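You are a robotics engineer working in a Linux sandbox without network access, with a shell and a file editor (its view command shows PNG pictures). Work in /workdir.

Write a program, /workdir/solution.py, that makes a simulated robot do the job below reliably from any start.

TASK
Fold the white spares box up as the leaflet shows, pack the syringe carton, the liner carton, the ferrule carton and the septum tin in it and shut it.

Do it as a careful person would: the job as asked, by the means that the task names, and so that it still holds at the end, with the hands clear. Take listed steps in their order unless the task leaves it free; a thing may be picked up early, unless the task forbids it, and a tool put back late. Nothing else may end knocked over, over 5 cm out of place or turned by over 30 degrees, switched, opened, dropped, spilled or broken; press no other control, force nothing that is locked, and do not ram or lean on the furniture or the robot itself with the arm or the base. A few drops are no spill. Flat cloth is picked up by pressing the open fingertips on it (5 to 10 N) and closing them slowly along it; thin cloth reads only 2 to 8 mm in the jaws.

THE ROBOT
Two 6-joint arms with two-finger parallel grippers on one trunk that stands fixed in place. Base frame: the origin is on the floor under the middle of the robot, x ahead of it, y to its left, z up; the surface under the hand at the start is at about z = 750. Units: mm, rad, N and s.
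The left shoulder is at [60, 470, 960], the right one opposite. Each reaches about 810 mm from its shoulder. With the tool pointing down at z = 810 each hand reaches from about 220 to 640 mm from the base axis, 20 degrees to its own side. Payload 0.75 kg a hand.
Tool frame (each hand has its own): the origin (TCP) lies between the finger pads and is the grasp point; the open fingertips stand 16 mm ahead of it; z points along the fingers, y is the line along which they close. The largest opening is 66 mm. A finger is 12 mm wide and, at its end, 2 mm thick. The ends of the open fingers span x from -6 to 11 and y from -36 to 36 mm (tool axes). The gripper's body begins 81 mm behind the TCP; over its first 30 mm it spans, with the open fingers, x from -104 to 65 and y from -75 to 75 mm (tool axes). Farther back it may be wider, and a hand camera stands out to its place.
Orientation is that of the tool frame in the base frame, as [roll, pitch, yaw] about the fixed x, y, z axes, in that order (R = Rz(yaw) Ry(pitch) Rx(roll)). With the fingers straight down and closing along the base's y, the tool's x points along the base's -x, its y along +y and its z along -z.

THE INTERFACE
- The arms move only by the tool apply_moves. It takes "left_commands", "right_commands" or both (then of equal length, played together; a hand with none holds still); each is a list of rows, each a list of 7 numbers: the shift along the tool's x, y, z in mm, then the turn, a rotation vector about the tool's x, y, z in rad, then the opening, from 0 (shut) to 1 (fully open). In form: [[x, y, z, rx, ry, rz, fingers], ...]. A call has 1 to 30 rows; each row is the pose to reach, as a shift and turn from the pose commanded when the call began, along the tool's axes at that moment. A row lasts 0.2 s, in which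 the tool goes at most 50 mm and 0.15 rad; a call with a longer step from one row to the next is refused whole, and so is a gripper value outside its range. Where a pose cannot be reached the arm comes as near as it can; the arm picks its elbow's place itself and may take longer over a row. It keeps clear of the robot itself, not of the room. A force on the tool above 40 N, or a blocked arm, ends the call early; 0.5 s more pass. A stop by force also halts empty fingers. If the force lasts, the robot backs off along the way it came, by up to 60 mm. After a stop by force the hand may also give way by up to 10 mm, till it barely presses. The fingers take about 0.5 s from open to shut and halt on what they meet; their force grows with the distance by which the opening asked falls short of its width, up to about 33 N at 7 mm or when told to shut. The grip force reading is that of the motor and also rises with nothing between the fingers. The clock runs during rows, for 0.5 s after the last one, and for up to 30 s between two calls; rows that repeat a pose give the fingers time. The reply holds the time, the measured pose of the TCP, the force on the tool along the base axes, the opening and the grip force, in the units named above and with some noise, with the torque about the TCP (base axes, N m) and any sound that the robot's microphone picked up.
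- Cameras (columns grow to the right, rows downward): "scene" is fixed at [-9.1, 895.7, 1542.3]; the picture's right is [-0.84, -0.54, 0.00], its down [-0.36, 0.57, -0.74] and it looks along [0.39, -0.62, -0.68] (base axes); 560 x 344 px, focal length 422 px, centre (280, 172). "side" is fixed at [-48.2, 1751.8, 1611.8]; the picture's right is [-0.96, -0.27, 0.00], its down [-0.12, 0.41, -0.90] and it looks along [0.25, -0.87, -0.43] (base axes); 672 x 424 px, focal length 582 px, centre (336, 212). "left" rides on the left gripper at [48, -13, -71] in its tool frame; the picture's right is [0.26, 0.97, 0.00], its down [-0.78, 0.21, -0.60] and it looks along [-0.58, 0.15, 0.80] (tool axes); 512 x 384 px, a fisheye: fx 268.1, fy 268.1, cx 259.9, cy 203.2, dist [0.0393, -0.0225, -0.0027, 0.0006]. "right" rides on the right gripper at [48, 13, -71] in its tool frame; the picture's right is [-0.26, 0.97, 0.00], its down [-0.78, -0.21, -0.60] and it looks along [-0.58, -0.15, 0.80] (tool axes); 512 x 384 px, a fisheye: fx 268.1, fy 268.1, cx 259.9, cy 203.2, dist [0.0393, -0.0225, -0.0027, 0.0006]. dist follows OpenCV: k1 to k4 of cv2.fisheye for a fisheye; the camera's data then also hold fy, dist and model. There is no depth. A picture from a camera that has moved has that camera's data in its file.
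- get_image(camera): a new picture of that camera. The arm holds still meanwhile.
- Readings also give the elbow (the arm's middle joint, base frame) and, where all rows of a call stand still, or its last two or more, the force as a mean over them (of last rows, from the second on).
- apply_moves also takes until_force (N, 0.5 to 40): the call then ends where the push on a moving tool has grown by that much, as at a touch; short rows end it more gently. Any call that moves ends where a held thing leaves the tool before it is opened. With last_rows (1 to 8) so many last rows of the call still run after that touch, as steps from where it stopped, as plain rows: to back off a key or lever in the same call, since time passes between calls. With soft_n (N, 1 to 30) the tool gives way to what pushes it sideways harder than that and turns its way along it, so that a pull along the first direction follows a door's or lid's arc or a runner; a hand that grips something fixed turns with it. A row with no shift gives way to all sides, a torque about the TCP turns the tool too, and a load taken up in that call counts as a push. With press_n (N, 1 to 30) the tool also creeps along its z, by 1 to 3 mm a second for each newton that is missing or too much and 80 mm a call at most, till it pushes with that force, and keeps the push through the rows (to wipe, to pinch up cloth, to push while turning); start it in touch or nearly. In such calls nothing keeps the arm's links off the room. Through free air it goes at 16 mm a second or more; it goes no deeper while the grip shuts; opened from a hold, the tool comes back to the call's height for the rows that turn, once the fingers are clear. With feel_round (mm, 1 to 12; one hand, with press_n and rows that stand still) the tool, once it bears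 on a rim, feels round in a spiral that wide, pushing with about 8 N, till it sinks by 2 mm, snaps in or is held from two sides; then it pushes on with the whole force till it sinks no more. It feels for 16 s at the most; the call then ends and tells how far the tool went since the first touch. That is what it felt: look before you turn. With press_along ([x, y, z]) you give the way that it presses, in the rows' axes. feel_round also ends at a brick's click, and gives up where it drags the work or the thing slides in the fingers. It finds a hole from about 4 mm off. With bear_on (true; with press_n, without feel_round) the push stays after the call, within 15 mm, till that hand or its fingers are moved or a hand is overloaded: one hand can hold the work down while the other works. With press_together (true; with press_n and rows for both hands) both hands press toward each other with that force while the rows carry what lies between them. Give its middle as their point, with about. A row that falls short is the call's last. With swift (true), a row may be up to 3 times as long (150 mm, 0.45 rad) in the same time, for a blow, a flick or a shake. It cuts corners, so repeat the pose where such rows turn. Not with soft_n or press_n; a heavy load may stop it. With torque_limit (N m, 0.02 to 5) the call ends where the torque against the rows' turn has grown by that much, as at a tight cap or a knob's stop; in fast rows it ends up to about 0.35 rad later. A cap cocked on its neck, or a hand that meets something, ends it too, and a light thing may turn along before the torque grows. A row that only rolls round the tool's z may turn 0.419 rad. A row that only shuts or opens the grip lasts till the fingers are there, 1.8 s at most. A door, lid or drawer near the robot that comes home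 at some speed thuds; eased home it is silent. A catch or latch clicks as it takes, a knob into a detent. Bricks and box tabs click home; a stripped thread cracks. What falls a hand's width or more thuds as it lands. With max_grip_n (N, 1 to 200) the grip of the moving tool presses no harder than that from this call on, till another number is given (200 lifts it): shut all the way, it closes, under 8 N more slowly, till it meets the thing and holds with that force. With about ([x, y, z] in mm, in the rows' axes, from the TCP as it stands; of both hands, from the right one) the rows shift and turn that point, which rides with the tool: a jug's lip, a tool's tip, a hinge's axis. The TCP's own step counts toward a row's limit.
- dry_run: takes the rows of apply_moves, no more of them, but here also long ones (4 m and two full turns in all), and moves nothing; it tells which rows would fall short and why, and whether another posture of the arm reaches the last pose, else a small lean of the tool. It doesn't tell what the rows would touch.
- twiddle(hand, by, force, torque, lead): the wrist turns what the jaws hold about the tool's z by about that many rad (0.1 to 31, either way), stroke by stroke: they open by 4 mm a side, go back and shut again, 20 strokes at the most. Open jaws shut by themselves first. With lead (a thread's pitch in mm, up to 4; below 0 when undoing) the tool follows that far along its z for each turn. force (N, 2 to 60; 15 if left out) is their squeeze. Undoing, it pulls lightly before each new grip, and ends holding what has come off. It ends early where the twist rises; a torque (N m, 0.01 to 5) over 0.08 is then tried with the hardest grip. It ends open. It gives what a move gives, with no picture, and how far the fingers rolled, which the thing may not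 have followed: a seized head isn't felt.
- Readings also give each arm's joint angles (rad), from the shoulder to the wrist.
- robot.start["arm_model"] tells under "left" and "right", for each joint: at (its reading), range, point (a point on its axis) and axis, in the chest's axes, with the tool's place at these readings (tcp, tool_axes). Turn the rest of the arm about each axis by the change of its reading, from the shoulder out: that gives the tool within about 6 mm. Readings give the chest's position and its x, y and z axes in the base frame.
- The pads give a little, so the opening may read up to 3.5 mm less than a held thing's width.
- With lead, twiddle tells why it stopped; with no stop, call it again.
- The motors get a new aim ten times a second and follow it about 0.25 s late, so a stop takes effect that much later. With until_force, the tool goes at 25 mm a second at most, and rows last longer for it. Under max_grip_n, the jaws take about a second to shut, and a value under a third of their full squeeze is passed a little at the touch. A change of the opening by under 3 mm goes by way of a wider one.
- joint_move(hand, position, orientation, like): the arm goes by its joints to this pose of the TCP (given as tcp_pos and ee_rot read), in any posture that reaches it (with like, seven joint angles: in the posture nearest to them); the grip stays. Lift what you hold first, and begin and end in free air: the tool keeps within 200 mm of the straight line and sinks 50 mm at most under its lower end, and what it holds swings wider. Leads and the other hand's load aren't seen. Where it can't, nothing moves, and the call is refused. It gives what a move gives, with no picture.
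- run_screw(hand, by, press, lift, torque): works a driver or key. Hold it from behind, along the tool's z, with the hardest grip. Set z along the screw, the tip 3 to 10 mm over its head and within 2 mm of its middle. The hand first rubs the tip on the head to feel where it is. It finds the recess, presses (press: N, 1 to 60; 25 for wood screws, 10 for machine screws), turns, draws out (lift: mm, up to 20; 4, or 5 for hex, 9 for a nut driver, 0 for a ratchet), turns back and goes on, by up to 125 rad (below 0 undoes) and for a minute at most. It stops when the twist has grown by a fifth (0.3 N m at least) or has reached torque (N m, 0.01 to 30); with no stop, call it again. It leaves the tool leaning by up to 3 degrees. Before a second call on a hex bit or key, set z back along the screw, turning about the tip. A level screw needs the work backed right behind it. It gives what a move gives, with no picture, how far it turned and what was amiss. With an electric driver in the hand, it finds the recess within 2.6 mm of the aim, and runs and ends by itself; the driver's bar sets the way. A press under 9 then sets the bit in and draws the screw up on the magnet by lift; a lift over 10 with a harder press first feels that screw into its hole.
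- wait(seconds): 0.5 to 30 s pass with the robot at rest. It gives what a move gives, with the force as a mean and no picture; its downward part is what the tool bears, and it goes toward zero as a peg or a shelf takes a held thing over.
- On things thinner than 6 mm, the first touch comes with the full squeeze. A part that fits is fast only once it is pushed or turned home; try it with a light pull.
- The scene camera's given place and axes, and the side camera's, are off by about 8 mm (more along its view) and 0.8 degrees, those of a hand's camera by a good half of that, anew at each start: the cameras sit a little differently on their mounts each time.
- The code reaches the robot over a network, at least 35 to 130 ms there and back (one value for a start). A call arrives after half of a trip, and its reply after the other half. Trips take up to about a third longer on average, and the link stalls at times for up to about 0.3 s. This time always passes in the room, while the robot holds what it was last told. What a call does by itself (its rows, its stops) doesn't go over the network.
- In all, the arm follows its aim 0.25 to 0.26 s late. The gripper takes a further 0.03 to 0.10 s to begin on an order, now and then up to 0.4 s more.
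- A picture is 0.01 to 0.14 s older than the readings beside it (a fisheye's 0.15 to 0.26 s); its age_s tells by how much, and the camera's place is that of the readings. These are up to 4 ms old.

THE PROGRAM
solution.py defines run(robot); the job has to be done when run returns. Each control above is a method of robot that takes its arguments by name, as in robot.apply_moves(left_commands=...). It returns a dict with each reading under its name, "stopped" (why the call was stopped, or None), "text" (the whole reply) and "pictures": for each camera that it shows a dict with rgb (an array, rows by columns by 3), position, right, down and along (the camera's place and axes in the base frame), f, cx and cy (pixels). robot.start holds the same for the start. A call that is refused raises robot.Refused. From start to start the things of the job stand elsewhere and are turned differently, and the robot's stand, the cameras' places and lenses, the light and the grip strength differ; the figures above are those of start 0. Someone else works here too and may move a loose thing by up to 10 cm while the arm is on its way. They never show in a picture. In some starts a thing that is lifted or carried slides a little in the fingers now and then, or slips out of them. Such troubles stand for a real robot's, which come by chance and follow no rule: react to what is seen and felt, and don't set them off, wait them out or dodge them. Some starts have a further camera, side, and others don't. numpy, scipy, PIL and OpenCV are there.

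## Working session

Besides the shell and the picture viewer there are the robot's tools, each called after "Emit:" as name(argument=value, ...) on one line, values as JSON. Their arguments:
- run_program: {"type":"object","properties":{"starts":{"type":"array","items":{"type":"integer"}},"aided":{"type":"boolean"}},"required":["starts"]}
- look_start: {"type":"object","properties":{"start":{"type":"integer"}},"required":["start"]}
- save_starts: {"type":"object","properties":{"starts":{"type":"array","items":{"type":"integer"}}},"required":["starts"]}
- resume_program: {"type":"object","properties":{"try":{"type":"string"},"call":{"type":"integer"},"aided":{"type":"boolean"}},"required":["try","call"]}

Start 0 reads:
clock: 0.0
left_tcp_pos: [358.1, 216.1, 1016.6]
left_ee_rot: [3.133, -0.007, 3.14]
left_wrist_force: [0.5, 0.3, 0.7]
left_wrist_torque: [-0.01, -0.02, 0.0]
left_grip_width: 65.9
left_gripper_force: 0.0
left_joint angles: [0.705, 0.122, 0.0, 1.562, -0.002, 1.47, 0.703]
left_elbow: [133.7, 409.1, 1251.0]
right_tcp_pos: [344.4, -82.8, 1002.1]
right_ee_rot: [-3.131, -0.007, -3.14]
right_wrist_force: [-0.7, -0.3, 0.2]
right_wrist_torque: [-0.03, 0.02, 0.0]
right_grip_width: 65.9
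right_gripper_force: 0.1
right_joint angles: [0.937, 0.445, 0.0, 1.136, 0.0, 1.573, 0.935]
right_elbow: [167.3, -322.0, 1205.7]
chest position: [0.0, -0.2, 959.9]
chest axes: [[1.0, 0.0, 0.0], [0.0, 1.0, 0.0], [0.0, 0.0, 1.0]]
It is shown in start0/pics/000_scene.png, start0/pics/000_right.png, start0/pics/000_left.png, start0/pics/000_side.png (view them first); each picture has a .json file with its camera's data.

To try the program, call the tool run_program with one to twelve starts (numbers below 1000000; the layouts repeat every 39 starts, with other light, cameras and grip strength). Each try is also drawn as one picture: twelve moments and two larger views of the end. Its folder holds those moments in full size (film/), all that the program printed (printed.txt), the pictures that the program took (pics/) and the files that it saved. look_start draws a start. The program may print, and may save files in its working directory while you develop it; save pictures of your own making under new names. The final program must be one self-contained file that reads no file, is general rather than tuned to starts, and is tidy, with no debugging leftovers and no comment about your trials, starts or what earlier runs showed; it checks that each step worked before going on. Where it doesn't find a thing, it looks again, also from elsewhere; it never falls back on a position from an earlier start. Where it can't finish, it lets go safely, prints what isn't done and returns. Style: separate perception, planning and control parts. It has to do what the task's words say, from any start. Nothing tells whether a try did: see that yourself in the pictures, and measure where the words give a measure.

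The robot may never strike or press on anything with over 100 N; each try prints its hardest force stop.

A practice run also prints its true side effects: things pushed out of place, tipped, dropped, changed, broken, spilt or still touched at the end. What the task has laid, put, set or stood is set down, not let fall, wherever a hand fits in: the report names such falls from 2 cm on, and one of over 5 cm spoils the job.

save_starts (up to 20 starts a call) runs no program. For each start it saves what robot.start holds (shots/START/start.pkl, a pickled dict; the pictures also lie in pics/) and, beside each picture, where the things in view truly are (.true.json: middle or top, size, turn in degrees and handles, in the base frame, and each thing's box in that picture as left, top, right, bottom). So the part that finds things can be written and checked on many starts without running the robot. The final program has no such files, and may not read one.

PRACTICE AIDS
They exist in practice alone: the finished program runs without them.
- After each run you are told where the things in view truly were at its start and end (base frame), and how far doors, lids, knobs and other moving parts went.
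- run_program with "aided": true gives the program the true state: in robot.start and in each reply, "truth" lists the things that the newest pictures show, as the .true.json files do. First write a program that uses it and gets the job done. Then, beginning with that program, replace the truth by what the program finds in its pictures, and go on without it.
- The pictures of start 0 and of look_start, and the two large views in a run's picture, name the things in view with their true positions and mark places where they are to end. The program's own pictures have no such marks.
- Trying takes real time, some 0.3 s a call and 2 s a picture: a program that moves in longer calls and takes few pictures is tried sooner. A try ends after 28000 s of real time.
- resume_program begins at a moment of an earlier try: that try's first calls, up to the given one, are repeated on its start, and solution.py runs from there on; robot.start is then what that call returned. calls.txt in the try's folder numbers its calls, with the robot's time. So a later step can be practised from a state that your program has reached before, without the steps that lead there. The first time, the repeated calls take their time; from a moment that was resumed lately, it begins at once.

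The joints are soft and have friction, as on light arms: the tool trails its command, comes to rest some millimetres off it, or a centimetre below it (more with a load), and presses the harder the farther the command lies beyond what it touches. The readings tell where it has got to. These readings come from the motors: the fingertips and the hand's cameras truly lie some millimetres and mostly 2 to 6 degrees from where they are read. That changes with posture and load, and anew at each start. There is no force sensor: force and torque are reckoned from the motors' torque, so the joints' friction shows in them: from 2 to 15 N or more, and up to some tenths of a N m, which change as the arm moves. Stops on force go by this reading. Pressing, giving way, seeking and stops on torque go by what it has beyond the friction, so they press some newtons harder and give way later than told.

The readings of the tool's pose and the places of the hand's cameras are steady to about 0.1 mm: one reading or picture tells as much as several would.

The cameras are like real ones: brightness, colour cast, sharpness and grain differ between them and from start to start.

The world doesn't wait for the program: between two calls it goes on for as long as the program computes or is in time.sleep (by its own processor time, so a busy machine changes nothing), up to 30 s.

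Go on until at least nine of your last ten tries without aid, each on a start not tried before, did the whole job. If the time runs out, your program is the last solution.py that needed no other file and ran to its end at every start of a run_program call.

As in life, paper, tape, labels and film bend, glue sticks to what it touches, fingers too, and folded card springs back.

```bash
cd /workdir; ls -laR . | head -60; nproc; free -g; python3 -V; cat start0/pics/*.json
```

```text
.:
total 16
drwxr-xr-x  4 agent agent 4096 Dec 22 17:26 .
drwxr-xr-x 22 root  root  4096 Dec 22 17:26 ..
drwxr-xr-x  2 agent agent 4096 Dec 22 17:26 pics
drwxr-xr-x  3 agent agent 4096 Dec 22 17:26 start0

./pics:
total 8
drwxr-xr-x 2 agent agent 4096 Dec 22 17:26 .
drwxr-xr-x 4 agent agent 4096 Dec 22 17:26 ..

./start0:
total 12
drwxr-xr-x 3 agent agent 4096 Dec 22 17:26 .
drwxr-xr-x 4 agent agent 4096 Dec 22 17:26 ..
drwxr-xr-x 2 agent agent 4096 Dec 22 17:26 pics

./start0/pics:
total 1288
drwxr-xr-x 2 agent agent   4096 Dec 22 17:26 .
drwxr-xr-x 3 agent agent   4096 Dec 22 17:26 ..
-rw-r--r-- 1 agent agent    270 Jan  1  1970 000_left.json
-rw-r--r-- 1 agent agent 285576 Jan  1  1970 000_left.png
-rw-r--r-- 1 agent agent    275 Jan  1  1970 000_right.json
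-rw-r--r-- 1 agent agent 264946 Jan  1  1970 000_right.png
-rw-r--r-- 1 agent agent    193 Jan  1  1970 000_scene.json
-rw-r--r-- 1 agent agent 338919 Jan  1  1970 000_scene.png
-rw-r--r-- 1 agent agent    197 Jan  1  1970 000_side.json
-rw-r--r-- 1 agent agent 399562 Jan  1  1970 000_side.png
2
               total        used        free      shared  buff/cache   available
Mem:               3           0           3           0           0           3
Swap:              0           0           0
Python 3.13.15
{"position": [310.5, 202.7, 1087.9], "right": [-0.2556, 0.9668, 0.0106], "down": [0.7811, 0.2, 0.5915], "along": [0.5698, 0.1594, -0.8062], "f": 268.1, "cx": 259.9, "cy": 203.2, "fy": 268.1, "dist": [0.0393, -0.0225, -0.0027, 0.0006], "model": "fisheye", "age_s": 0.241}{"position": [297.6, -70.0, 1073.7], "right": [0.2537, 0.9673, -0.0119], "down": [0.7807, -0.1974, 0.5929], "along": [0.5711, -0.1596, -0.8052], "f": 268.1, "cx": 259.9, "cy": 203.2, "fy": 268.1, "dist": [0.0393, -0.0225, -0.0027, 0.0006], "model": "fisheye", "age_s": 0.195}{"position": [-9.1, 895.7, 1542.3], "right": [-0.8442, -0.536, 0.0], "down": [-0.3634, 0.5724, -0.7351], "along": [0.394, -0.6206, -0.678], "f": 422.3, "cx": 280.0, "cy": 172.0, "age_s": 0.059}{"position": [-48.2, 1751.8, 1611.8], "right": [-0.9616, -0.2745, 0.0], "down": [-0.1177, 0.4123, -0.9034], "along": [0.248, -0.8687, -0.4288], "f": 582.5, "cx": 336.0, "cy": 212.0, "age_s": 0.035}
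```

View /workdir/start0/pics/000_scene.png

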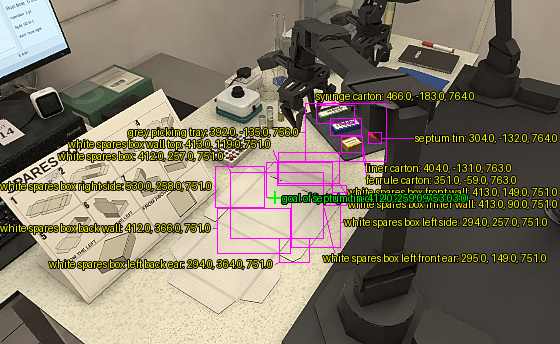

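View /workdir/start0/pics/000_right.png

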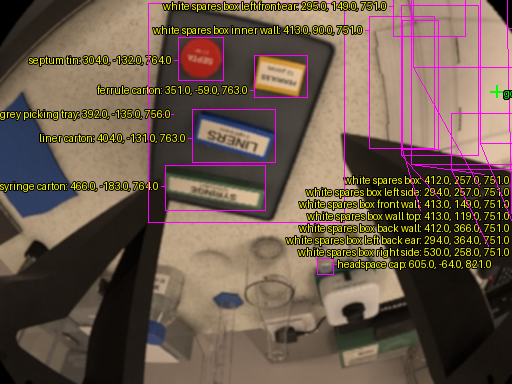

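View /workdir/start0/pics/000_left.png

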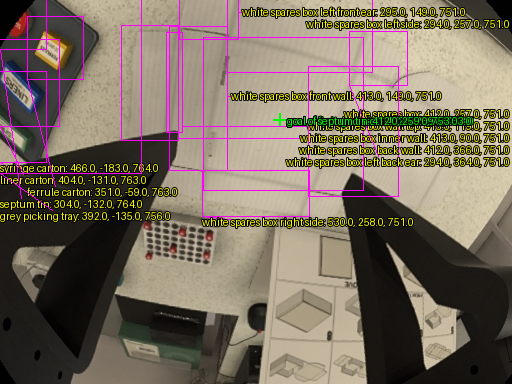

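View /workdir/start0/pics/000_side.png

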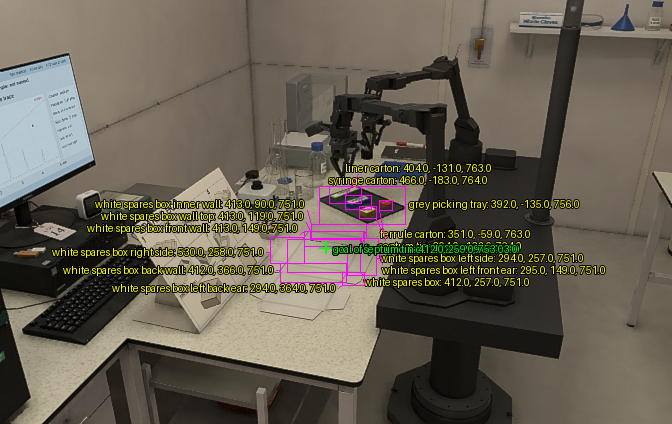

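Emit:
save_starts(starts=[0,1,2,3,4,5,6,7,8,9,10,11,12,13,14,15,16,17,18,19])

```text
shots/0: start.pkl, pics/000_scene.true.json, pics/000_right.true.json, pics/000_left.true.json, pics/000_side.true.json
shots/1: start.pkl, pics/000_scene.true.json, pics/000_right.true.json, pics/000_left.true.json, pics/000_side.true.json
shots/2: start.pkl, pics/000_scene.true.json, pics/000_right.true.json, pics/000_left.true.json, pics/000_side.true.json
shots/3: start.pkl, pics/000_scene.true.json, pics/000_right.true.json, pics/000_left.true.json, pics/000_side.true.json
shots/4: start.pkl, pics/000_scene.true.json, pics/000_right.true.json, pics/000_left.true.json, pics/000_side.true.json
shots/5: start.pkl, pics/000_scene.true.json, pics/000_right.true.json, pics/000_left.true.json, pics/000_side.true.json
shots/6: start.pkl, pics/000_scene.true.json, pics/000_right.true.json, pics/000_left.true.json, pics/000_side.true.json
shots/7: start.pkl, pics/000_scene.true.json, pics/000_right.true.json, pics/000_left.true.json, pics/000_side.true.json
shots/8: start.pkl, pics/000_scene.true.json, pics/000_right.true.json, pics/000_left.true.json, pics/000_side.true.json
shots/9: start.pkl, pics/000_scene.true.json, pics/000_right.true.json, pics/000_left.true.json, pics/000_side.true.json
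shots/10: start.pkl, pics/000_scene.true.json, pics/000_right.true.json, pics/000_left.true.json, pics/000_side.true.json
shots/11: start.pkl, pics/000_scene.true.json, pics/000_right.true.json, pics/000_left.true.json, pics/000_side.true.json
shots/12: start.pkl, pics/000_scene.true.json, pics/000_right.true.json, pics/000_left.true.json, pics/000_side.true.json
shots/13: start.pkl, pics/000_scene.true.json, pics/000_right.true.json, pics/000_left.true.json, pics/000_side.true.json
shots/14: start.pkl, pics/000_scene.true.json, pics/000_right.true.json, pics/000_left.true.json, pics/000_side.true.json
shots/15: start.pkl, pics/000_scene.true.json, pics/000_right.true.json, pics/000_left.true.json, pics/000_side.true.json
shots/16: start.pkl, pics/000_scene.true.json, pics/000_right.true.json, pics/000_left.true.json, pics/000_side.true.json
shots/17: start.pkl, pics/000_scene.true.json, pics/000_right.true.json, pics/000_left.true.json, pics/000_side.true.json
shots/18: start.pkl, pics/000_scene.true.json, pics/000_right.true.json, pics/000_left.true.json, pics/000_side.true.json
shots/19: start.pkl, pics/000_scene.true.json, pics/000_right.true.json, pics/000_left.true.json, pics/000_side.true.json
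```

Emit:
save_starts(starts=[20,21,22,23,24,25,26,27,28,29,30,31,32,33,34,35,36,37,38])

```text
shots/20: start.pkl, pics/000_scene.true.json, pics/000_right.true.json, pics/000_left.true.json, pics/000_side.true.json
shots/21: start.pkl, pics/000_scene.true.json, pics/000_right.true.json, pics/000_left.true.json, pics/000_side.true.json
shots/22: start.pkl, pics/000_scene.true.json, pics/000_right.true.json, pics/000_left.true.json, pics/000_side.true.json
shots/23: start.pkl, pics/000_scene.true.json, pics/000_right.true.json, pics/000_left.true.json, pics/000_side.true.json
shots/24: start.pkl, pics/000_scene.true.json, pics/000_right.true.json, pics/000_left.true.json, pics/000_side.true.json
shots/25: start.pkl, pics/000_scene.true.json, pics/000_right.true.json, pics/000_left.true.json, pics/000_side.true.json
shots/26: start.pkl, pics/000_scene.true.json, pics/000_right.true.json, pics/000_left.true.json, pics/000_side.true.json
shots/27: start.pkl, pics/000_scene.true.json, pics/000_right.true.json, pics/000_left.true.json, pics/000_side.true.json
shots/28: start.pkl, pics/000_scene.true.json, pics/000_right.true.json, pics/000_left.true.json, pics/000_side.true.json
shots/29: start.pkl, pics/000_scene.true.json, pics/000_right.true.json, pics/000_left.true.json, pics/000_side.true.json
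shots/30: start.pkl, pics/000_scene.true.json, pics/000_right.true.json, pics/000_left.true.json, pics/000_side.true.json
shots/31: start.pkl, pics/000_scene.true.json, pics/000_right.true.json, pics/000_left.true.json, pics/000_side.true.json
shots/32: start.pkl, pics/000_scene.true.json, pics/000_right.true.json, pics/000_left.true.json, pics/000_side.true.json
shots/33: start.pkl, pics/000_scene.true.json, pics/000_right.true.json, pics/000_left.true.json, pics/000_side.true.json
shots/34: start.pkl, pics/000_scene.true.json, pics/000_right.true.json, pics/000_left.true.json, pics/000_side.true.json
shots/35: start.pkl, pics/000_scene.true.json, pics/000_right.true.json, pics/000_left.true.json, pics/000_side.true.json
shots/36: start.pkl, pics/000_scene.true.json, pics/000_right.true.json, pics/000_left.true.json, pics/000_side.true.json
shots/37: start.pkl, pics/000_scene.true.json, pics/000_right.true.json, pics/000_left.true.json, pics/000_side.true.json
shots/38: start.pkl, pics/000_scene.true.json, pics/000_right.true.json, pics/000_left.true.json, pics/000_side.true.json
```

```bash
cd /workdir; ls -R shots/0; cat shots/0/pics/000_scene.true.json; echo; cat shots/0/pics/000_left.true.json; python3 -c "
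import pickle
d=pickle.load(open('shots/0/start.pkl','rb'))
for k,v in d.items():
    if k!='pictures': print(k,':',v)
for k,v in d['pictures'].items(): print(k,{a:(b if a!='rgb' else b.shape) for a,b in v.items()})
"; pip list 2>/dev/null
```

```text
shots/0:
pics
start.pkl

shots/0/pics:
000_left.json
000_left.png
000_left.true.json
000_right.json
000_right.png
000_right.true.json
000_scene.json
000_scene.png
000_scene.true.json
000_side.json
000_side.png
000_side.true.json
{"time_s": 0.0, "things": [{"name": "white spares box", "centre": [412.0, 257.0, 751.0], "size": [183.0, 163.0, 3.0], "yaw": 0.0, "tilt": 0, "foot_top_z": [750.0, 753.0], "box": [230, 172, 323, 238]}, {"name": "syringe carton", "centre": [466.0, -183.0, 764.0], "size": [135.0, 30.0, 20.0], "yaw": -121.0, "tilt": 0, "foot_top_z": [754.0, 774.0], "box": [316, 105, 354, 123]}, {"name": "white spares box inside", "top": [412.0, 259.0, 753.0], "size": [156.0, 126.0], "yaw": 0.0}, {"name": "liner carton", "centre": [404.0, -131.0, 763.0], "size": [92.0, 36.0, 18.0], "yaw": -126.0, "tilt": 0, "foot_top_z": [754.0, 772.0], "box": [330, 118, 361, 135]}, {"name": "ferrule carton", "centre": [351.0, -59.0, 763.0], "size": [50.0, 36.0, 18.0], "yaw": -119.0, "tilt": 0, "foot_top_z": [754.0, 772.0], "box": [341, 136, 362, 152]}, {"name": "septum tin", "centre": [304.0, -132.0, 764.0], "size": [44.0, 44.0, 20.0], "yaw": -123.0, "tilt": 0, "foot_top_z": [754.0, 774.0], "box": [368, 132, 381, 143]}, {"name": "grey picking tray", "centre": [392.0, -135.0, 756.0], "size": [190.0, 260.0, 12.0], "yaw": -123.0, "tilt": 0, "foot_top_z": [750.0, 762.0], "box": [305, 103, 386, 161]}, {"name": "white spares box left side", "centre": [294.0, 257.0, 751.0], "moves": "turns", "axis": [0.0, 1.0, 0.0], "pivot": [321.0, 257.0, 751.0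], "now": 0.0, "shut_open": [90.0, 0.0], "box": [291, 198, 340, 247]}, {"name": "white spares box front wall", "centre": [413.0, 149.0, 751.0], "moves": "turns", "axis": [-1.0, 0.0, 0.0], "pivot": [413.0, 176.0, 751.0], "now": -0.0, "shut_open": [90.0, 0.0], "box": [266, 162, 332, 197]}, {"name": "white spares box left front ear", "centre": [295.0, 149.0, 751.0], "handles": [[305.0, 127.0, 751.0]], "moves": "turns", "axis": [-1.0, 0.0, 0.0], "pivot": [294.0, 179.0, 751.0], "now": -0.0, "shut_open": [90.0, 0.0], "box": [323, 185, 346, 205]}, {"name": "white spares box wall top", "centre": [413.0, 119.0, 751.0], "moves": "turns", "axis": [-1.0, 0.0, 0.0], "pivot": [413.0, 123.0, 751.0], "now": -0.0, "shut_open": [90.0, 0.0], "box": [277, 161, 332, 185]}, {"name": "white spares box inner wall", "centre": [413.0, 90.0, 751.0], "handles": [[413.0, 72.0, 751.0]], "moves": "turns", "axis": [-1.0, 0.0, 0.0], "pivot": [413.0, 116.0, 751.0], "now": -0.0, "shut_open": [90.0, 0.0], "box": [278, 152, 339, 183]}, {"name": "white spares box back wall", "centre": [412.0, 366.0, 751.0], "moves": "turns", "axis": [1.0, 0.0, 0.0], "pivot": [412.0, 339.0, 751.0], "now": -0.0, "shut_open": [90.0, 0.0], "box": [217, 208, 290, 253]}, {"name": "white spares box left back ear", "centre": [294.0, 364.0, 751.0], "handles": [[304.0, 387.0, 751.0]], "moves": "turns", "axis": [1.0, 0.0, 0.0], "pivot": [293.0, 335.0, 751.0], "now": 0.0, "shut_open": [90.0, 0.0], "box": [279, 238, 309, 262]}, {"name": "headspace cap", "centre": [605.0, -64.0, 821.0], "size": [21.0, 22.0, 11.0], "yaw": -90.0, "tilt": 0, "foot_top_z": [815.0, 826.0]}, {"name": "white spares box right side", "centre": [530.0, 258.0, 751.0], "moves": "turns", "axis": [0.0, -1.0, 0.0], "pivot": [504.0, 258.0, 751.0], "now": 0.0, "shut_open":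 [90.0, 0.0], "box": [215, 166, 264, 207]}]}
{"time_s": 0.0, "things": [{"name": "white spares box", "centre": [412.0, 257.0, 751.0], "size": [183.0, 163.0, 3.0], "yaw": 0.0, "tilt": 0, "foot_top_z": [750.0, 753.0], "box": [203, 37, 363, 190]}, {"name": "syringe carton", "centre": [466.0, -183.0, 764.0], "size": [135.0, 30.0, 20.0], "yaw": -121.0, "tilt": 0, "foot_top_z": [754.0, 774.0], "box": [-29, 71, 46, 162]}, {"name": "white spares box inside", "top": [412.0, 259.0, 753.0], "size": [156.0, 126.0], "yaw": 0.0}, {"name": "liner carton", "centre": [404.0, -131.0, 763.0], "size": [92.0, 36.0, 18.0], "yaw": -126.0, "tilt": 0, "foot_top_z": [754.0, 772.0], "box": [-12, 39, 59, 126]}, {"name": "ferrule carton", "centre": [351.0, -59.0, 763.0], "size": [50.0, 36.0, 18.0], "yaw": -119.0, "tilt": 0, "foot_top_z": [754.0, 772.0], "box": [27, 16, 83, 79]}, {"name": "septum tin", "centre": [304.0, -132.0, 764.0], "size": [44.0, 44.0, 20.0], "yaw": -123.0, "tilt": 0, "foot_top_z": [754.0, 774.0], "box": [-4, -8, 46, 49]}, {"name": "grey picking tray", "centre": [392.0, -135.0, 756.0], "size": [190.0, 260.0, 12.0], "yaw": -123.0, "tilt": 0, "foot_top_z": [750.0, 762.0], "box": [-37, -72, 141, 173]}, {"name": "white spares box left side", "centre": [294.0, 257.0, 751.0], "moves": "turns", "axis": [0.0, 1.0, 0.0], "pivot": [321.0, 257.0, 751.0], "now": 0.0, "shut_open": [90.0, 0.0], "box": [227, -5, 372, 72]}, {"name": "white spares box front wall", "centre": [413.0, 149.0, 751.0], "moves": "turns", "axis": [-1.0, 0.0, 0.0], "pivot": [413.0, 176.0, 751.0], "now": -0.0, "shut_open": [90.0, 0.0], "box": [169, 26, 227, 170]}, {"name": "white spares box left front ear", "centre": [295.0, 149.0, 751.0], "handles": [[305.0, 127.0, 751.0]], "moves": "turns", "axis": [-1.0, 0.0, 0.0], "pivot":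 [294.0, 179.0, 751.0], "now": -0.0, "shut_open": [90.0, 0.0], "box": [179, -11, 238, 39]}, {"name": "white spares box wall top", "centre": [413.0, 119.0, 751.0], "moves": "turns", "axis": [-1.0, 0.0, 0.0], "pivot": [413.0, 123.0, 751.0], "now": -0.0, "shut_open": [90.0, 0.0], "box": [166, 32, 182, 132]}, {"name": "white spares box inner wall", "centre": [413.0, 90.0, 751.0], "handles": [[413.0, 72.0, 751.0]], "moves": "turns", "axis": [-1.0, 0.0, 0.0], "pivot": [413.0, 116.0, 751.0], "now": -0.0, "shut_open": [90.0, 0.0], "box": [121, 25, 178, 140]}, {"name": "white spares box back wall", "centre": [412.0, 366.0, 751.0], "moves": "turns", "axis": [1.0, 0.0, 0.0], "pivot": [412.0, 339.0, 751.0], "now": -0.0, "shut_open": [90.0, 0.0], "box": [308, 66, 398, 196]}, {"name": "white spares box left back ear", "centre": [294.0, 364.0, 751.0], "handles": [[304.0, 387.0, 751.0]], "moves": "turns", "axis": [1.0, 0.0, 0.0], "pivot": [293.0, 335.0, 751.0], "now": 0.0, "shut_open": [90.0, 0.0], "box": [349, 31, 407, 85]}, {"name": "headspace cap", "centre": [605.0, -64.0, 821.0], "size": [21.0, 22.0, 11.0], "yaw": -90.0, "tilt": 0, "foot_top_z": [815.0, 826.0]}, {"name": "white spares box right side", "centre": [530.0, 258.0, 751.0], "moves": "turns", "axis": [0.0, -1.0, 0.0], "pivot": [504.0, 258.0, 751.0], "now": 0.0, "shut_open": [90.0, 0.0], "box": [202, 170, 309, 216]}]}stopped : None
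text : clock: 0.0
left_tcp_pos: [358.1, 216.1, 1016.6]
left_ee_rot: [3.133, -0.007, 3.14]
left_wrist_force: [0.5, 0.3, 0.7]
left_wrist_torque: [-0.01, -0.02, 0.0]
left_grip_width: 65.9
left_gripper_force: 0.0
left_joint angles: [0.705, 0.122, 0.0, 1.562, -0.002, 1.47, 0.703]
left_elbow: [133.7, 409.1, 1251.0]
right_tcp_pos: [344.4, -82.8, 1002.1]
right_ee_rot: [-3.131, -0.007, -3.14]
right_wrist_force: [-0.7, -0.3, 0.2]
right_wrist_torque: [-0.03, 0.02, 0.0]
right_grip_width: 65.9
right_gripper_force: 0.1
right_joint angles: [0.937, 0.445, 0.0, 1.136, 0.0, 1.573, 0.935]
right_elbow: [167.3, -322.0, 1205.7]
chest position: [0.0, -0.2, 959.9]
chest axes: [[1.0, 0.0, 0.0], [0.0, 1.0, 0.0], [0.0, 0.0, 1.0]]
clock : 0.0
left_tcp_pos : [358.1, 216.1, 1016.6]
left_ee_rot : [3.133, -0.007, 3.14]
left_wrist_force : [0.5, 0.3, 0.7]
left_wrist_torque : [-0.01, -0.02, 0.0]
left_grip_width : 65.9
left_gripper_force : 0.0
left_joint angles : [0.705, 0.122, 0.0, 1.562, -0.002, 1.47, 0.703]
left_elbow : [133.7, 409.1, 1251.0]
right_tcp_pos : [344.4, -82.8, 1002.1]
right_ee_rot : [-3.131, -0.007, -3.14]
right_wrist_force : [-0.7, -0.3, 0.2]
right_wrist_torque : [-0.03, 0.02, 0.0]
right_grip_width : 65.9
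right_gripper_force : 0.1
right_joint angles : [0.937, 0.445, 0.0, 1.136, 0.0, 1.573, 0.935]
right_elbow : [167.3, -322.0, 1205.7]
chest position : [0.0, -0.2, 959.9]
chest axes : [[1.0, 0.0, 0.0], [0.0, 1.0, 0.0], [0.0, 0.0, 1.0]]
arm_model : {'left': {'at': [0.70546, 0.12235, 0.0, 1.56224, -0.00087, 1.46887, 0.70389], 'range': [[-3.05433, 3.05433], [-1.81514, 1.22173], [0.0, 0.0], [0.03491, 3.10669], [-3.05433, 3.05433], [-1.8326, 2.19911], [-3.05433, 3.05433]], 'point': [[60.0, 470.0, -48.1], [60.0, 470.0, 0.0], [60.0, 470.0, 0.0], [132.9, 407.9, 290.5], [284.2, 279.1, 267.8], [359.8, 214.7, 256.4], [358.9, 215.5, 151.7]], 'axis': [[0.0, 0.0, -1.0], [0.6484, 0.7613, 0.0], [0.0, 0.0, 0.0], [0.6484, 0.7613, 0.0], [-0.7564, 0.6442, 0.1136], [0.6485, 0.7612, 0.0009], [0.0085, -0.0084, 0.9999]], 'slides': [False, False, False, False, False, False, False], 'tcp': [358.2, 216.3, 56.7], 'tool_axes': [[-1.0, 0.0009, 0.0077], [0.001, 1.0, 0.0084], [-0.0077, 0.0084, -0.9999]]}, 'right': {'at': [0.93759, 0.44541, 0.0, 1.13569, 0.0, 1.57307, 0.93515], 'range': [[-3.05433, 3.05433], [-1.81514, 1.22173], [0.0, 0.0], [0.03491, 3.10669], [-3.05433, 3.05433], [-1.8326, 2.19911], [-3.05433, 3.05433]], 'point': [[60.0, -470.0, -48.0], [60.0, -470.0, 0.0], [60.0, -470.0, 0.0], [168.3, -322.5, 245.1], [286.6, -161.2, 243.0], [345.8, -80.6, 242.0], [345.0, -81.7, 137.2]], 'axis': [[0.0, 0.0, 1.0], [-0.8062, 0.5917, 0.0], [0.0, 0.0, 0.0], [-0.8062, 0.5917, 0.0], [0.5917, 0.8061, -0.0103], [-0.8062, 0.5917, 0.0], [-0.0074, -0.0102, -0.9999]], 'slides': [False, False, False, False, False, False, False], 'tcp': [344.4, -82.7, 42.2], 'tool_axes': [[-1.0, -0.0017, 0.0067], [-0.0018, 0.9999, -0.0102], [-0.0066, -0.0102, -0.9999]]}}
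scene {'position': array([  -9.1,  895.7, 1542.3]), 'right': array([-0.8442, -0.536 ,  0.    ]), 'down': array([-0.3634,  0.5724, -0.7351]), 'along': array([ 0.394 , -0.6206, -0.678 ]), 'f': 422.3, 'cx': 280.0, 'cy': 172.0, 'age_s': 0.059, 'rgb': (344, 560, 3)}
right {'position': array([ 297.6,  -70. , 1073.7]), 'right': array([ 0.2537,  0.9673, -0.0119]), 'down': array([ 0.7807, -0.1974,  0.5929]), 'along': array([ 0.5711, -0.1596, -0.8052]), 'f': 268.1, 'cx': 259.9, 'cy': 203.2, 'fy': 268.1, 'dist': array([ 0.0393, -0.0225, -0.0027,  0.0006]), 'model': 'fisheye', 'age_s': 0.195, 'rgb': (384, 512, 3)}
left {'position': array([ 310.5,  202.7, 1087.9]), 'right': array([-0.2556,  0.9668,  0.0106]), 'down': array([0.7811, 0.2   , 0.5915]), 'along': array([ 0.5698,  0.1594, -0.8062]), 'f': 268.1, 'cx': 259.9, 'cy': 203.2, 'fy': 268.1, 'dist': array([ 0.0393, -0.0225, -0.0027,  0.0006]), 'model': 'fisheye', 'age_s': 0.241, 'rgb': (384, 512, 3)}
side {'position': array([ -48.2, 1751.8, 1611.8]), 'right': array([-0.9616, -0.2745,  0.    ]), 'down': array([-0.1177,  0.4123, -0.9034]), 'along': array([ 0.248 , -0.8687, -0.4288]), 'f': 582.5, 'cx': 336.0, 'cy': 212.0, 'age_s': 0.035, 'rgb': (424, 672, 3)}
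```

```bash
cd /workdir; mkdir -p v; python3 -c "
from PIL import Image
for c in ['scene','left','right','side']:
    im=Image.open(f'shots/0/pics/000_{c}.png'); im.resize((im.width*3,im.height*3),Image.LANCZOS).save(f'v/s0_{c}.png')
"; python3 -c "import cv2,scipy,numpy;print(cv2.__version__,scipy.__version__,numpy.__version__)"; python3 -c "import matplotlib" ; python3 -c "import mujoco"; which gcc g++
```

```text
4.12.0 1.16.1 2.3.5Traceback (most recent call last):
  File "<string>", line 1, in <module>
    import matplotlib
ModuleNotFoundError: No module named 'matplotlib'
which: no gcc in (/usr/local/sbin:/usr/local/bin:/usr/sbin:/usr/bin:/sbin:/bin)
which: no g++ in (/usr/local/sbin:/usr/local/bin:/usr/sbin:/usr/bin:/sbin:/bin)
```

View /workdir/v/s0_scene.png

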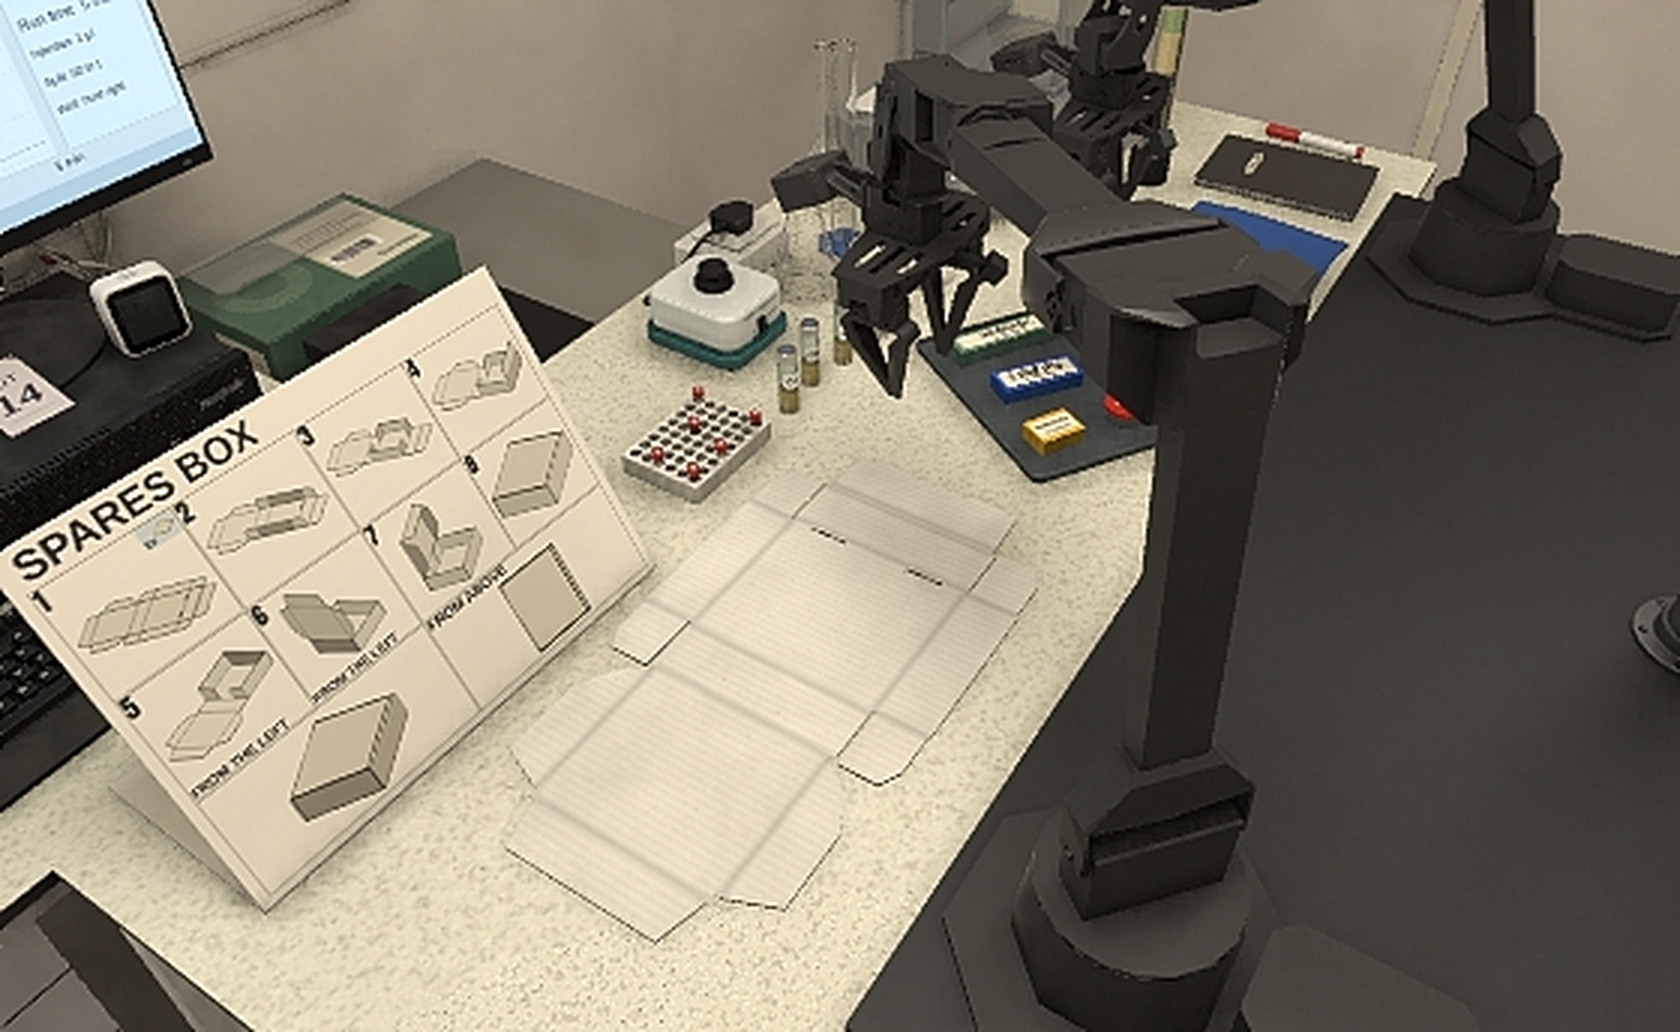

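View /workdir/v/s0_left.png

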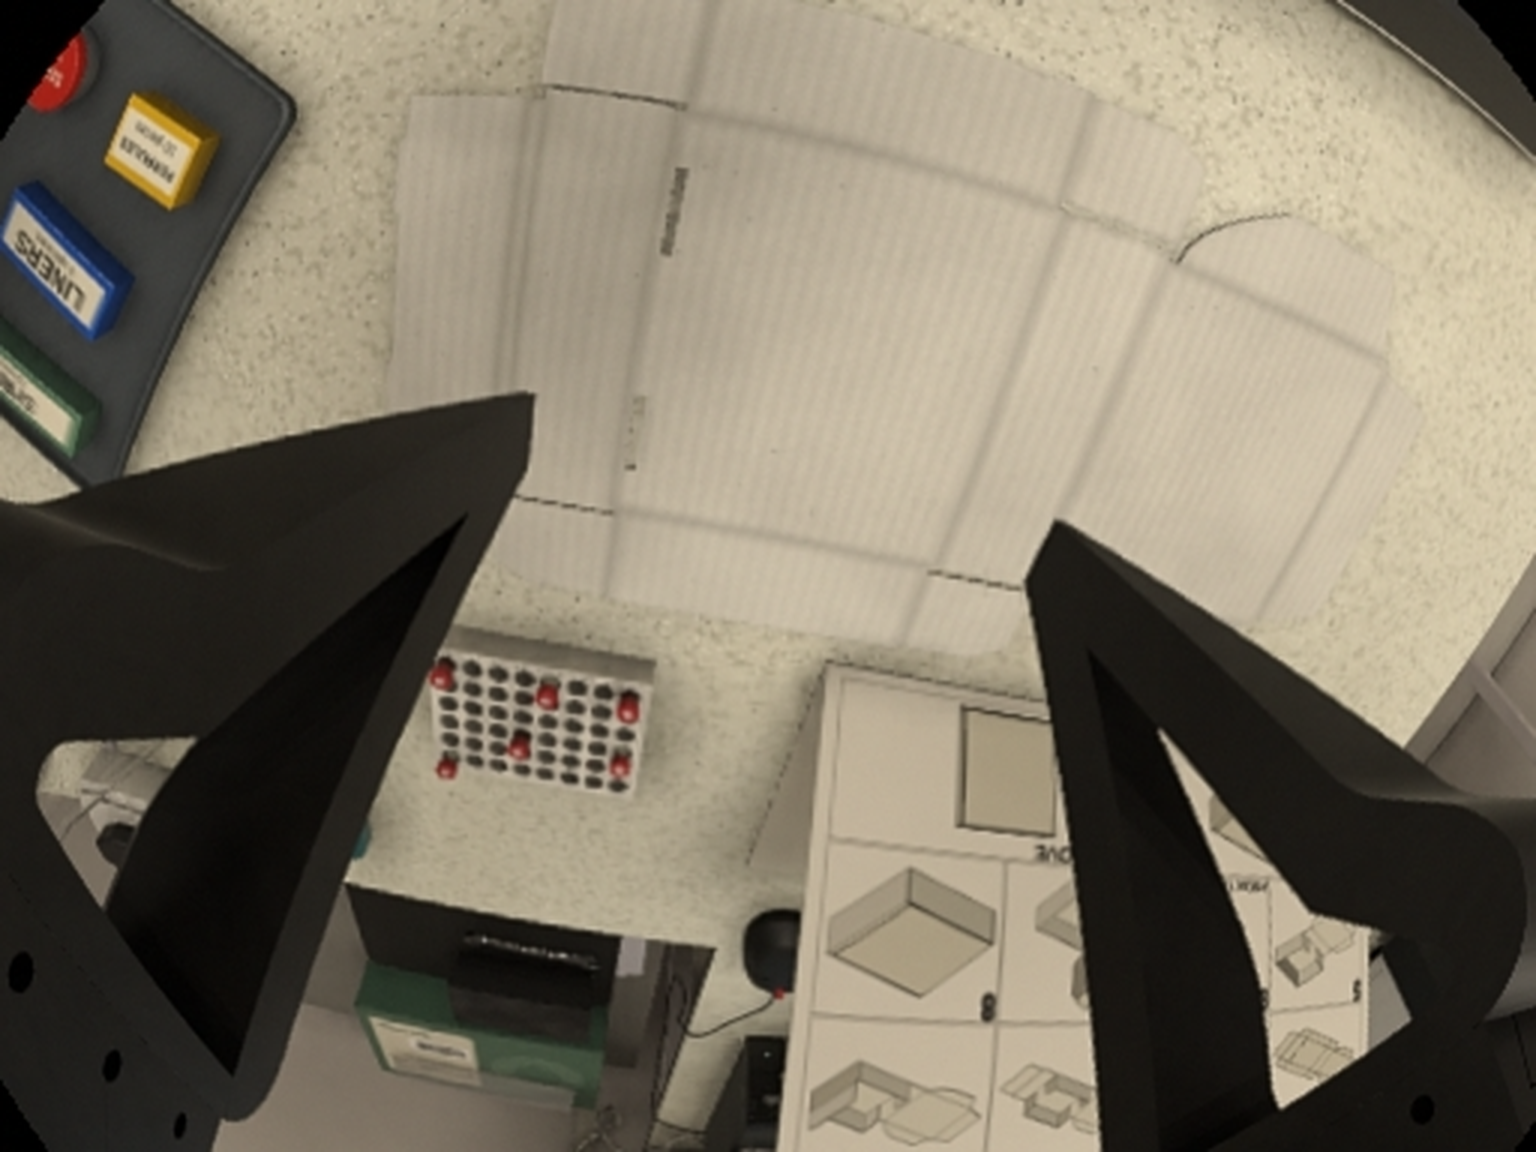

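```bash
cd /workdir; cat > summ.py <<'E'
import json,glob,pickle
for s in range(39):
    T={}
    for f in sorted(glob.glob(f'shots/{s}/pics/*.true.json')):
        for t in json.load(open(f))['things']: T[t['name']]=t
    d=pickle.load(open(f'shots/{s}/start.pkl','rb'))
    b=T['white spares box']
    print(s,b['centre'],b['size'],b['yaw'],'|',*[ (k[:3],T[k]['centre'],T[k]['yaw']) for k in ['syringe carton','liner carton','ferrule carton','septum tin','grey picking tray'] if k in T], list(d['pictures']))
names=set()
for s in range(39):
    for f in sorted(glob.glob(f'shots/{s}/pics/*.true.json')):
        for t in json.load(open(f))['things']: names.add((t['name'],tuple(t.get('size',[]))))
for n in sorted(names):print(n)
E
python3 summ.py | sed 's/\.0//g'
```

```text
0 [412, 257, 751] [183, 163, 3] 0 | ('syr', [466, -183, 764], -121) ('lin', [404, -131, 763], -126) ('fer', [351, -59, 763], -119) ('sep', [304, -132, 764], -123) ('gre', [392, -135, 756], -123) ['scene', 'right', 'left', 'side']
1 [455, 260, 751] [183, 163, 3] 32 | ('syr', [467, -69, 764], -7) ('lin', [444, -146, 763], -12) ('fer', [399, -224, 763], -5) ('sep', [485, -238, 764], -9) ('gre', [453, -156, 756], -9) ['scene', 'right', 'left', 'side']
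2 [460, 215, 751] [183, 163, 3] -14 | ('syr', [535, -88, 764], -82) ('lin', [454, -86, 763], -87) ('fer', [368, -63, 763], -80) ('sep', [376, -149, 764], -84) ('gre', [447, -97, 756], -84) ['scene', 'right', 'left', 'side']
3 [389, 211, 751] [183, 163, 3] -4 | ('syr', [431, -115, 764], -83) ('lin', [350, -112, 763], -88) ('fer', [264, -87, 763], -81) ('sep', [271, -173, 764], -85) ('gre', [343, -122, 756], -85) ['scene', 'right', 'left', 'side']
4 [398, 273, 751] [183, 163, 3] -10 | ('syr', [442, -24, 764], -29) ('lin', [393, -88, 763], -34) ('fer', [323, -144, 763], -27) ('sep', [397, -188, 764], -31) ('gre', [397, -100, 756], -31) ['scene', 'right', 'left', 'side']
5 [435, 283, 751] [183, 163, 3] 15 | ('syr', [495, -16, 764], -12) ('lin', [466, -92, 763], -17) ('fer', [415, -166, 763], -10) ('sep', [500, -186, 764], -14) ('gre', [474, -102, 756], -14) ['scene', 'right', 'left', 'side']
6 [367, 315, 751] [183, 163, 3] 31 | ('syr', [318, 12, 764], 52) ('lin', [373, -47, 763], 47) ('fer', [417, -125, 763], 54) ('sep', [473, -58, 764], 50) ('gre', [385, -44, 756], 50) ['scene', 'right', 'left', 'side']
7 [377, 279, 751] [183, 163, 3] 0 | ('syr', [330, -60, 764], 101) ('lin', [411, -57, 763], 96) ('fer', [499, -76, 763], 103) ('sep', [485, 10, 764], 99) ('gre', [417, -46, 756], 99) ['scene', 'right', 'left', 'side']
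8 [434, 267, 751] [183, 163, 3] 9 | ('syr', [551, -108, 764], -87) ('lin', [471, -99, 763], -92) ('fer', [387, -68, 763], -85) ('sep', [387, -155, 764], -89) ('gre', [463, -109, 756], -89) ['scene', 'right', 'left', 'side']
9 [392, 211, 751] [183, 163, 3] -6 | ('syr', [505, -252, 764], -102) ('lin', [429, -223, 763], -107) ('fer', [355, -172, 763], -100) ('sep', [335, -257, 764], -104) ('gre', [419, -231, 756], -104) ['scene', 'right', 'left', 'side']
10 [393, 181, 751] [183, 163, 3] -7 | ('syr', [504, -148, 764], -99) ('lin', [428, -123, 763], -104) ('fer', [351, -75, 763], -97) ('sep', [335, -161, 764], -101) ('gre', [418, -131, 756], -101) ['scene', 'right', 'left', 'side']
11 [451, 300, 751] [183, 163, 3] 6 | ('syr', [354, -67, 764], 63) ('lin', [419, -114, 763], 58) ('fer', [478, -183, 763], 65) ('sep', [519, -106, 764], 61) ('gre', [431, -109, 756], 61) ['scene', 'right', 'left', 'side']
12 [348, 249, 751] [183, 163, 3] 2 | ('syr', [449, -217, 764], -114) ('lin', [382, -173, 763], -119) ('fer', [319, -108, 763], -112) ('sep', [282, -187, 764], -116) ['scene', 'right', 'left', 'side']
13 [459, 167, 751] [183, 163, 3] 7 | ('syr', [442, -293, 764], -158) ('lin', [423, -215, 763], -163) ('fer', [424, -125, 763], -156) ('sep', [343, -155, 764], -160) ('gre', [411, -211, 756], -160) ['scene', 'right', 'left', 'side']
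14 [374, 104, 751] [183, 163, 3] -10 | ('syr', [416, -178, 764], -27) ('lin', [368, -243, 763], -32) ('fer', [299, -301, 763], -25) ('sep', [375, -343, 764], -29) ('gre', [373, -255, 756], -29) ['scene', 'right', 'left', 'side']
15 [431, 269, 751] [183, 163, 3] -7 | ('syr', [397, -201, 764], 144) ('lin', [454, -145, 763], 139) ('fer', [531, -98, 763], 146) ('sep', [462, -45, 764], 142) ('gre', [451, -132, 756], 142) ['scene', 'right', 'left', 'side']
16 [375, 393, 751] [183, 163, 3] 15 | ('syr', [433, -16, 764], -99) ('lin', [357, 9, 763], -104) ('fer', [280, 56, 763], -97) ('sep', [264, -29, 764], -101) ('gre', [347, 1, 756], -101) ['scene', 'right', 'left', 'side']
17 [490, 296, 751] [183, 163, 3] 0 | ('syr', [456, -182, 764], 156) ('lin', [500, -115, 763], 151) ('fer', [565, -53, 763], 158) ('sep', [487, -15, 764], 154) ('gre', [494, -103, 756], 154) ['scene', 'right', 'left', 'side']
18 [346, 263, 751] [183, 163, 3] 9 | ('syr', [328, -70, 764], 52) ('lin', [382, -130, 763], 47) ('fer', [426, -208, 763], 54) ('sep', [482, -142, 764], 50) ['scene', 'right', 'left', 'side']
19 [396, 392, 751] [183, 163, 3] 29 | ('syr', [496, 98, 764], -15) ('lin', [463, 24, 763], -20) ('fer', [408, -46, 763], -13) ('sep', [491, -72, 764], -17) ('gre', [470, 14, 756], -17) ['scene', 'right', 'left', 'side']
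20 [379, 278, 751] [183, 163, 3] 6 | ('syr', [375, -210, 764], 171) ('lin', [400, -133, 763], 166) ('fer', [447, -57, 763], 173) ('sep', [362, -41, 764], 169) ('gre', [392, -124, 756], 169) ['scene', 'right', 'left', 'side']
21 [472, 215, 751] [183, 163, 3] 1 | ('syr', [549, -186, 764], -84) ('lin', [469, -181, 763], -89) ('fer', [383, -154, 763], -82) ('sep', [389, -241, 764], -86) ('gre', [462, -191, 756], -86) ['scene', 'right', 'left', 'side']
22 [342, 217, 751] [183, 163, 3] -17 | ('syr', [391, -51, 764], 12) ('lin', [395, -132, 763], 7) ('fer', [377, -220, 763], 14) ('sep', [463, -205, 764], 10) ('gre', [406, -138, 756], 10) ['scene', 'right', 'left', 'side']
23 [445, 290, 751] [183, 163, 3] -1 | ('syr', [453, -227, 764], 177) ('lin', [470, -148, 763], 172) ('fer', [510, -67, 763], 179) ('sep', [423, -59, 764], 175) ('gre', [461, -139, 756], 175) ['scene', 'right', 'left', 'side']
24 [341, 173, 751] [183, 163, 3] 29 | ('syr', [403, -184, 764], 15) ('lin', [410, -264, 763], 10) ('fer', [397, -353, 763], 17) ('sep', [482, -334, 764], 13) ('gre', [422, -269, 756], 13) ['scene', 'right', 'left', 'side']
25 [348, 224, 751] [183, 163, 3] -13 | ('syr', [358, -74, 764], -8) ('lin', [334, -151, 763], -13) ('fer', [288, -228, 763], -6) ('sep', [374, -243, 764], -10) ('gre', [342, -160, 756], -10) ['scene', 'right', 'left', 'side']
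26 [415, 230, 751] [183, 163, 3] -12 | ('syr', [395, -202, 764], -173) ('lin', [399, -121, 763], -178) ('fer', [423, -35, 763], -171) ('sep', [337, -42, 764], -175) ('gre', [388, -114, 756], -175) ['scene', 'right', 'left', 'side']
27 [404, 256, 751] [183, 163, 3] -8 | ('syr', [502, -40, 764], -25) ('lin', [457, -107, 763], -30) ('fer', [390, -168, 763], -23) ('sep', [468, -207, 764], -27) ('gre', [462, -119, 756], -27) ['scene', 'right', 'left', 'side']
28 [381, 252, 751] [183, 163, 3] 12 | ('syr', [329, -93, 764], 50) ('lin', [382, -154, 763], 45) ('fer', [423, -234, 763], 52) ('sep', [481, -169, 764], 48) ('gre', [394, -152, 756], 48) ['scene', 'right', 'left', 'side']
29 [484, 197, 751] [183, 163, 3] 1 | ('syr', [413, -184, 764], 69) ('lin', [482, -224, 763], 64) ('fer', [547, -287, 763], 71) ('sep', [581, -207, 764], 67) ('gre', [494, -218, 756], 67) ['scene', 'right', 'left', 'side']
30 [377, 207, 751] [183, 163, 3] -10 | ('syr', [473, -141, 764], -91) ('lin', [393, -127, 763], -96) ('fer', [311, -91, 763], -89) ('sep', [307, -178, 764], -93) ('gre', [385, -136, 756], -93) ['scene', 'right', 'left', 'side']
31 [442, 306, 751] [183, 163, 3] 0 | ('syr', [509, -12, 764], -39) ('lin', [450, -67, 763], -44) ('fer', [371, -110, 763], -37) ('sep', [437, -166, 764], -41) ('gre', [452, -79, 756], -41) ['scene', 'right', 'left', 'side']
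32 [481, 277, 751] [183, 163, 3] 8 | ('syr', [591, -89, 764], -93) ('lin', [512, -72, 763], -98) ('fer', [431, -33, 763], -91) ('sep', [423, -119, 764], -95) ['scene', 'right', 'left', 'side']
33 [434, 235, 751] [183, 163, 3] 30 | ('syr', [389, -214, 764], 178) ('lin', [404, -135, 763], 173) ('fer', [442, -53, 763], 180) ('sep', [356, -47, 764], 176) ('gre', [395, -126, 756], 176) ['scene', 'right', 'left', 'side']
34 [374, 211, 751] [183, 163, 3] -5 | ('syr', [381, -360, 764], -168) ('lin', [377, -280, 763], -173) ('fer', [394, -191, 763], -166) ('sep', [308, -206, 764], -170) ('gre', [366, -273, 756], -170) ['scene', 'right', 'left', 'side']
35 [484, 242, 751] [183, 163, 3] 11 | ('syr', [434, -262, 764], 159) ('lin', [474, -192, 763], 154) ('fer', [536, -127, 763], 161) ('sep', [456, -93, 764], 157) ('gre', [468, -181, 756], 157) ['scene', 'right', 'left', 'side']
36 [470, 337, 751] [183, 163, 3] 15 | ('syr', [540, -122, 764], -136) ('lin', [493, -56, 763], -141) ('fer', [461, 28, 763], -134) ('sep', [396, -30, 764], -138) ('gre', [481, -57, 756], -138) ['scene', 'right', 'left', 'side']
37 [454, 216, 751] [183, 163, 3] 0 | ('syr', [609, -129, 764], -91) ('lin', [529, -115, 763], -96) ('fer', [447, -80, 763], -89) ('sep', [443, -167, 764], -93) ('gre', [521, -125, 756], -93) ['scene', 'right', 'left', 'side']
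38 [356, 263, 751] [183, 163, 3] 3 | ('syr', [382, -99, 764], 21) ('lin', [398, -178, 763], 16) ('fer', [394, -268, 763], 23) ('sep', [477, -240, 764], 19) ('gre', [410, -182, 756], 19) ['scene', 'right', 'left', 'side']
('cap', (47, 47, 26))
('ferrule carton', (50, 36, 18))
('grey picking tray', (190, 260, 12))
('headspace cap', (21, 22, 11))
('headspace vial', (22, 22, 74))
('lab beaker', (75, 71, 95))
('liner carton', (92, 36, 18))
('septum tin', (44, 44, 20))
('syringe carton', (135, 30, 20))
('vial cap', (12, 12, 7))
('watch glass', (80, 80, 11))
('white spares box', (183, 163, 3))
('white spares box back wall', ())
('white spares box front wall', ())
('white spares box inner wall', ())
('white spares box inside', (156, 126))
('white spares box left back ear', ())
('white spares box left front ear', ())
('white spares box left lid wing', ())
('white spares box left side', ())
('white spares box lid', ())
('white spares box right back ear', ())
('white spares box right front ear', ())
('white spares box right side', ())
('white spares box wall top', ())
```

```bash
cd /workdir; python3 -c "
from PIL import Image,ImageDraw
for k in range(2):
  W=Image.new('RGB',(560*4,344*5))
  for i in range(20):
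    s=k*20+i
    if s>38: break
    im=Image.open(f'shots/{s}/pics/000_scene.png').resize((560,344)); ImageDraw.Draw(im).text((5,5),str(s),fill=(255,0,0)); W.paste(im,((i%4)*560,(i//4)*344))
  W.save(f'v/scenes{k}.png')
"
```

```text
(no output)
```

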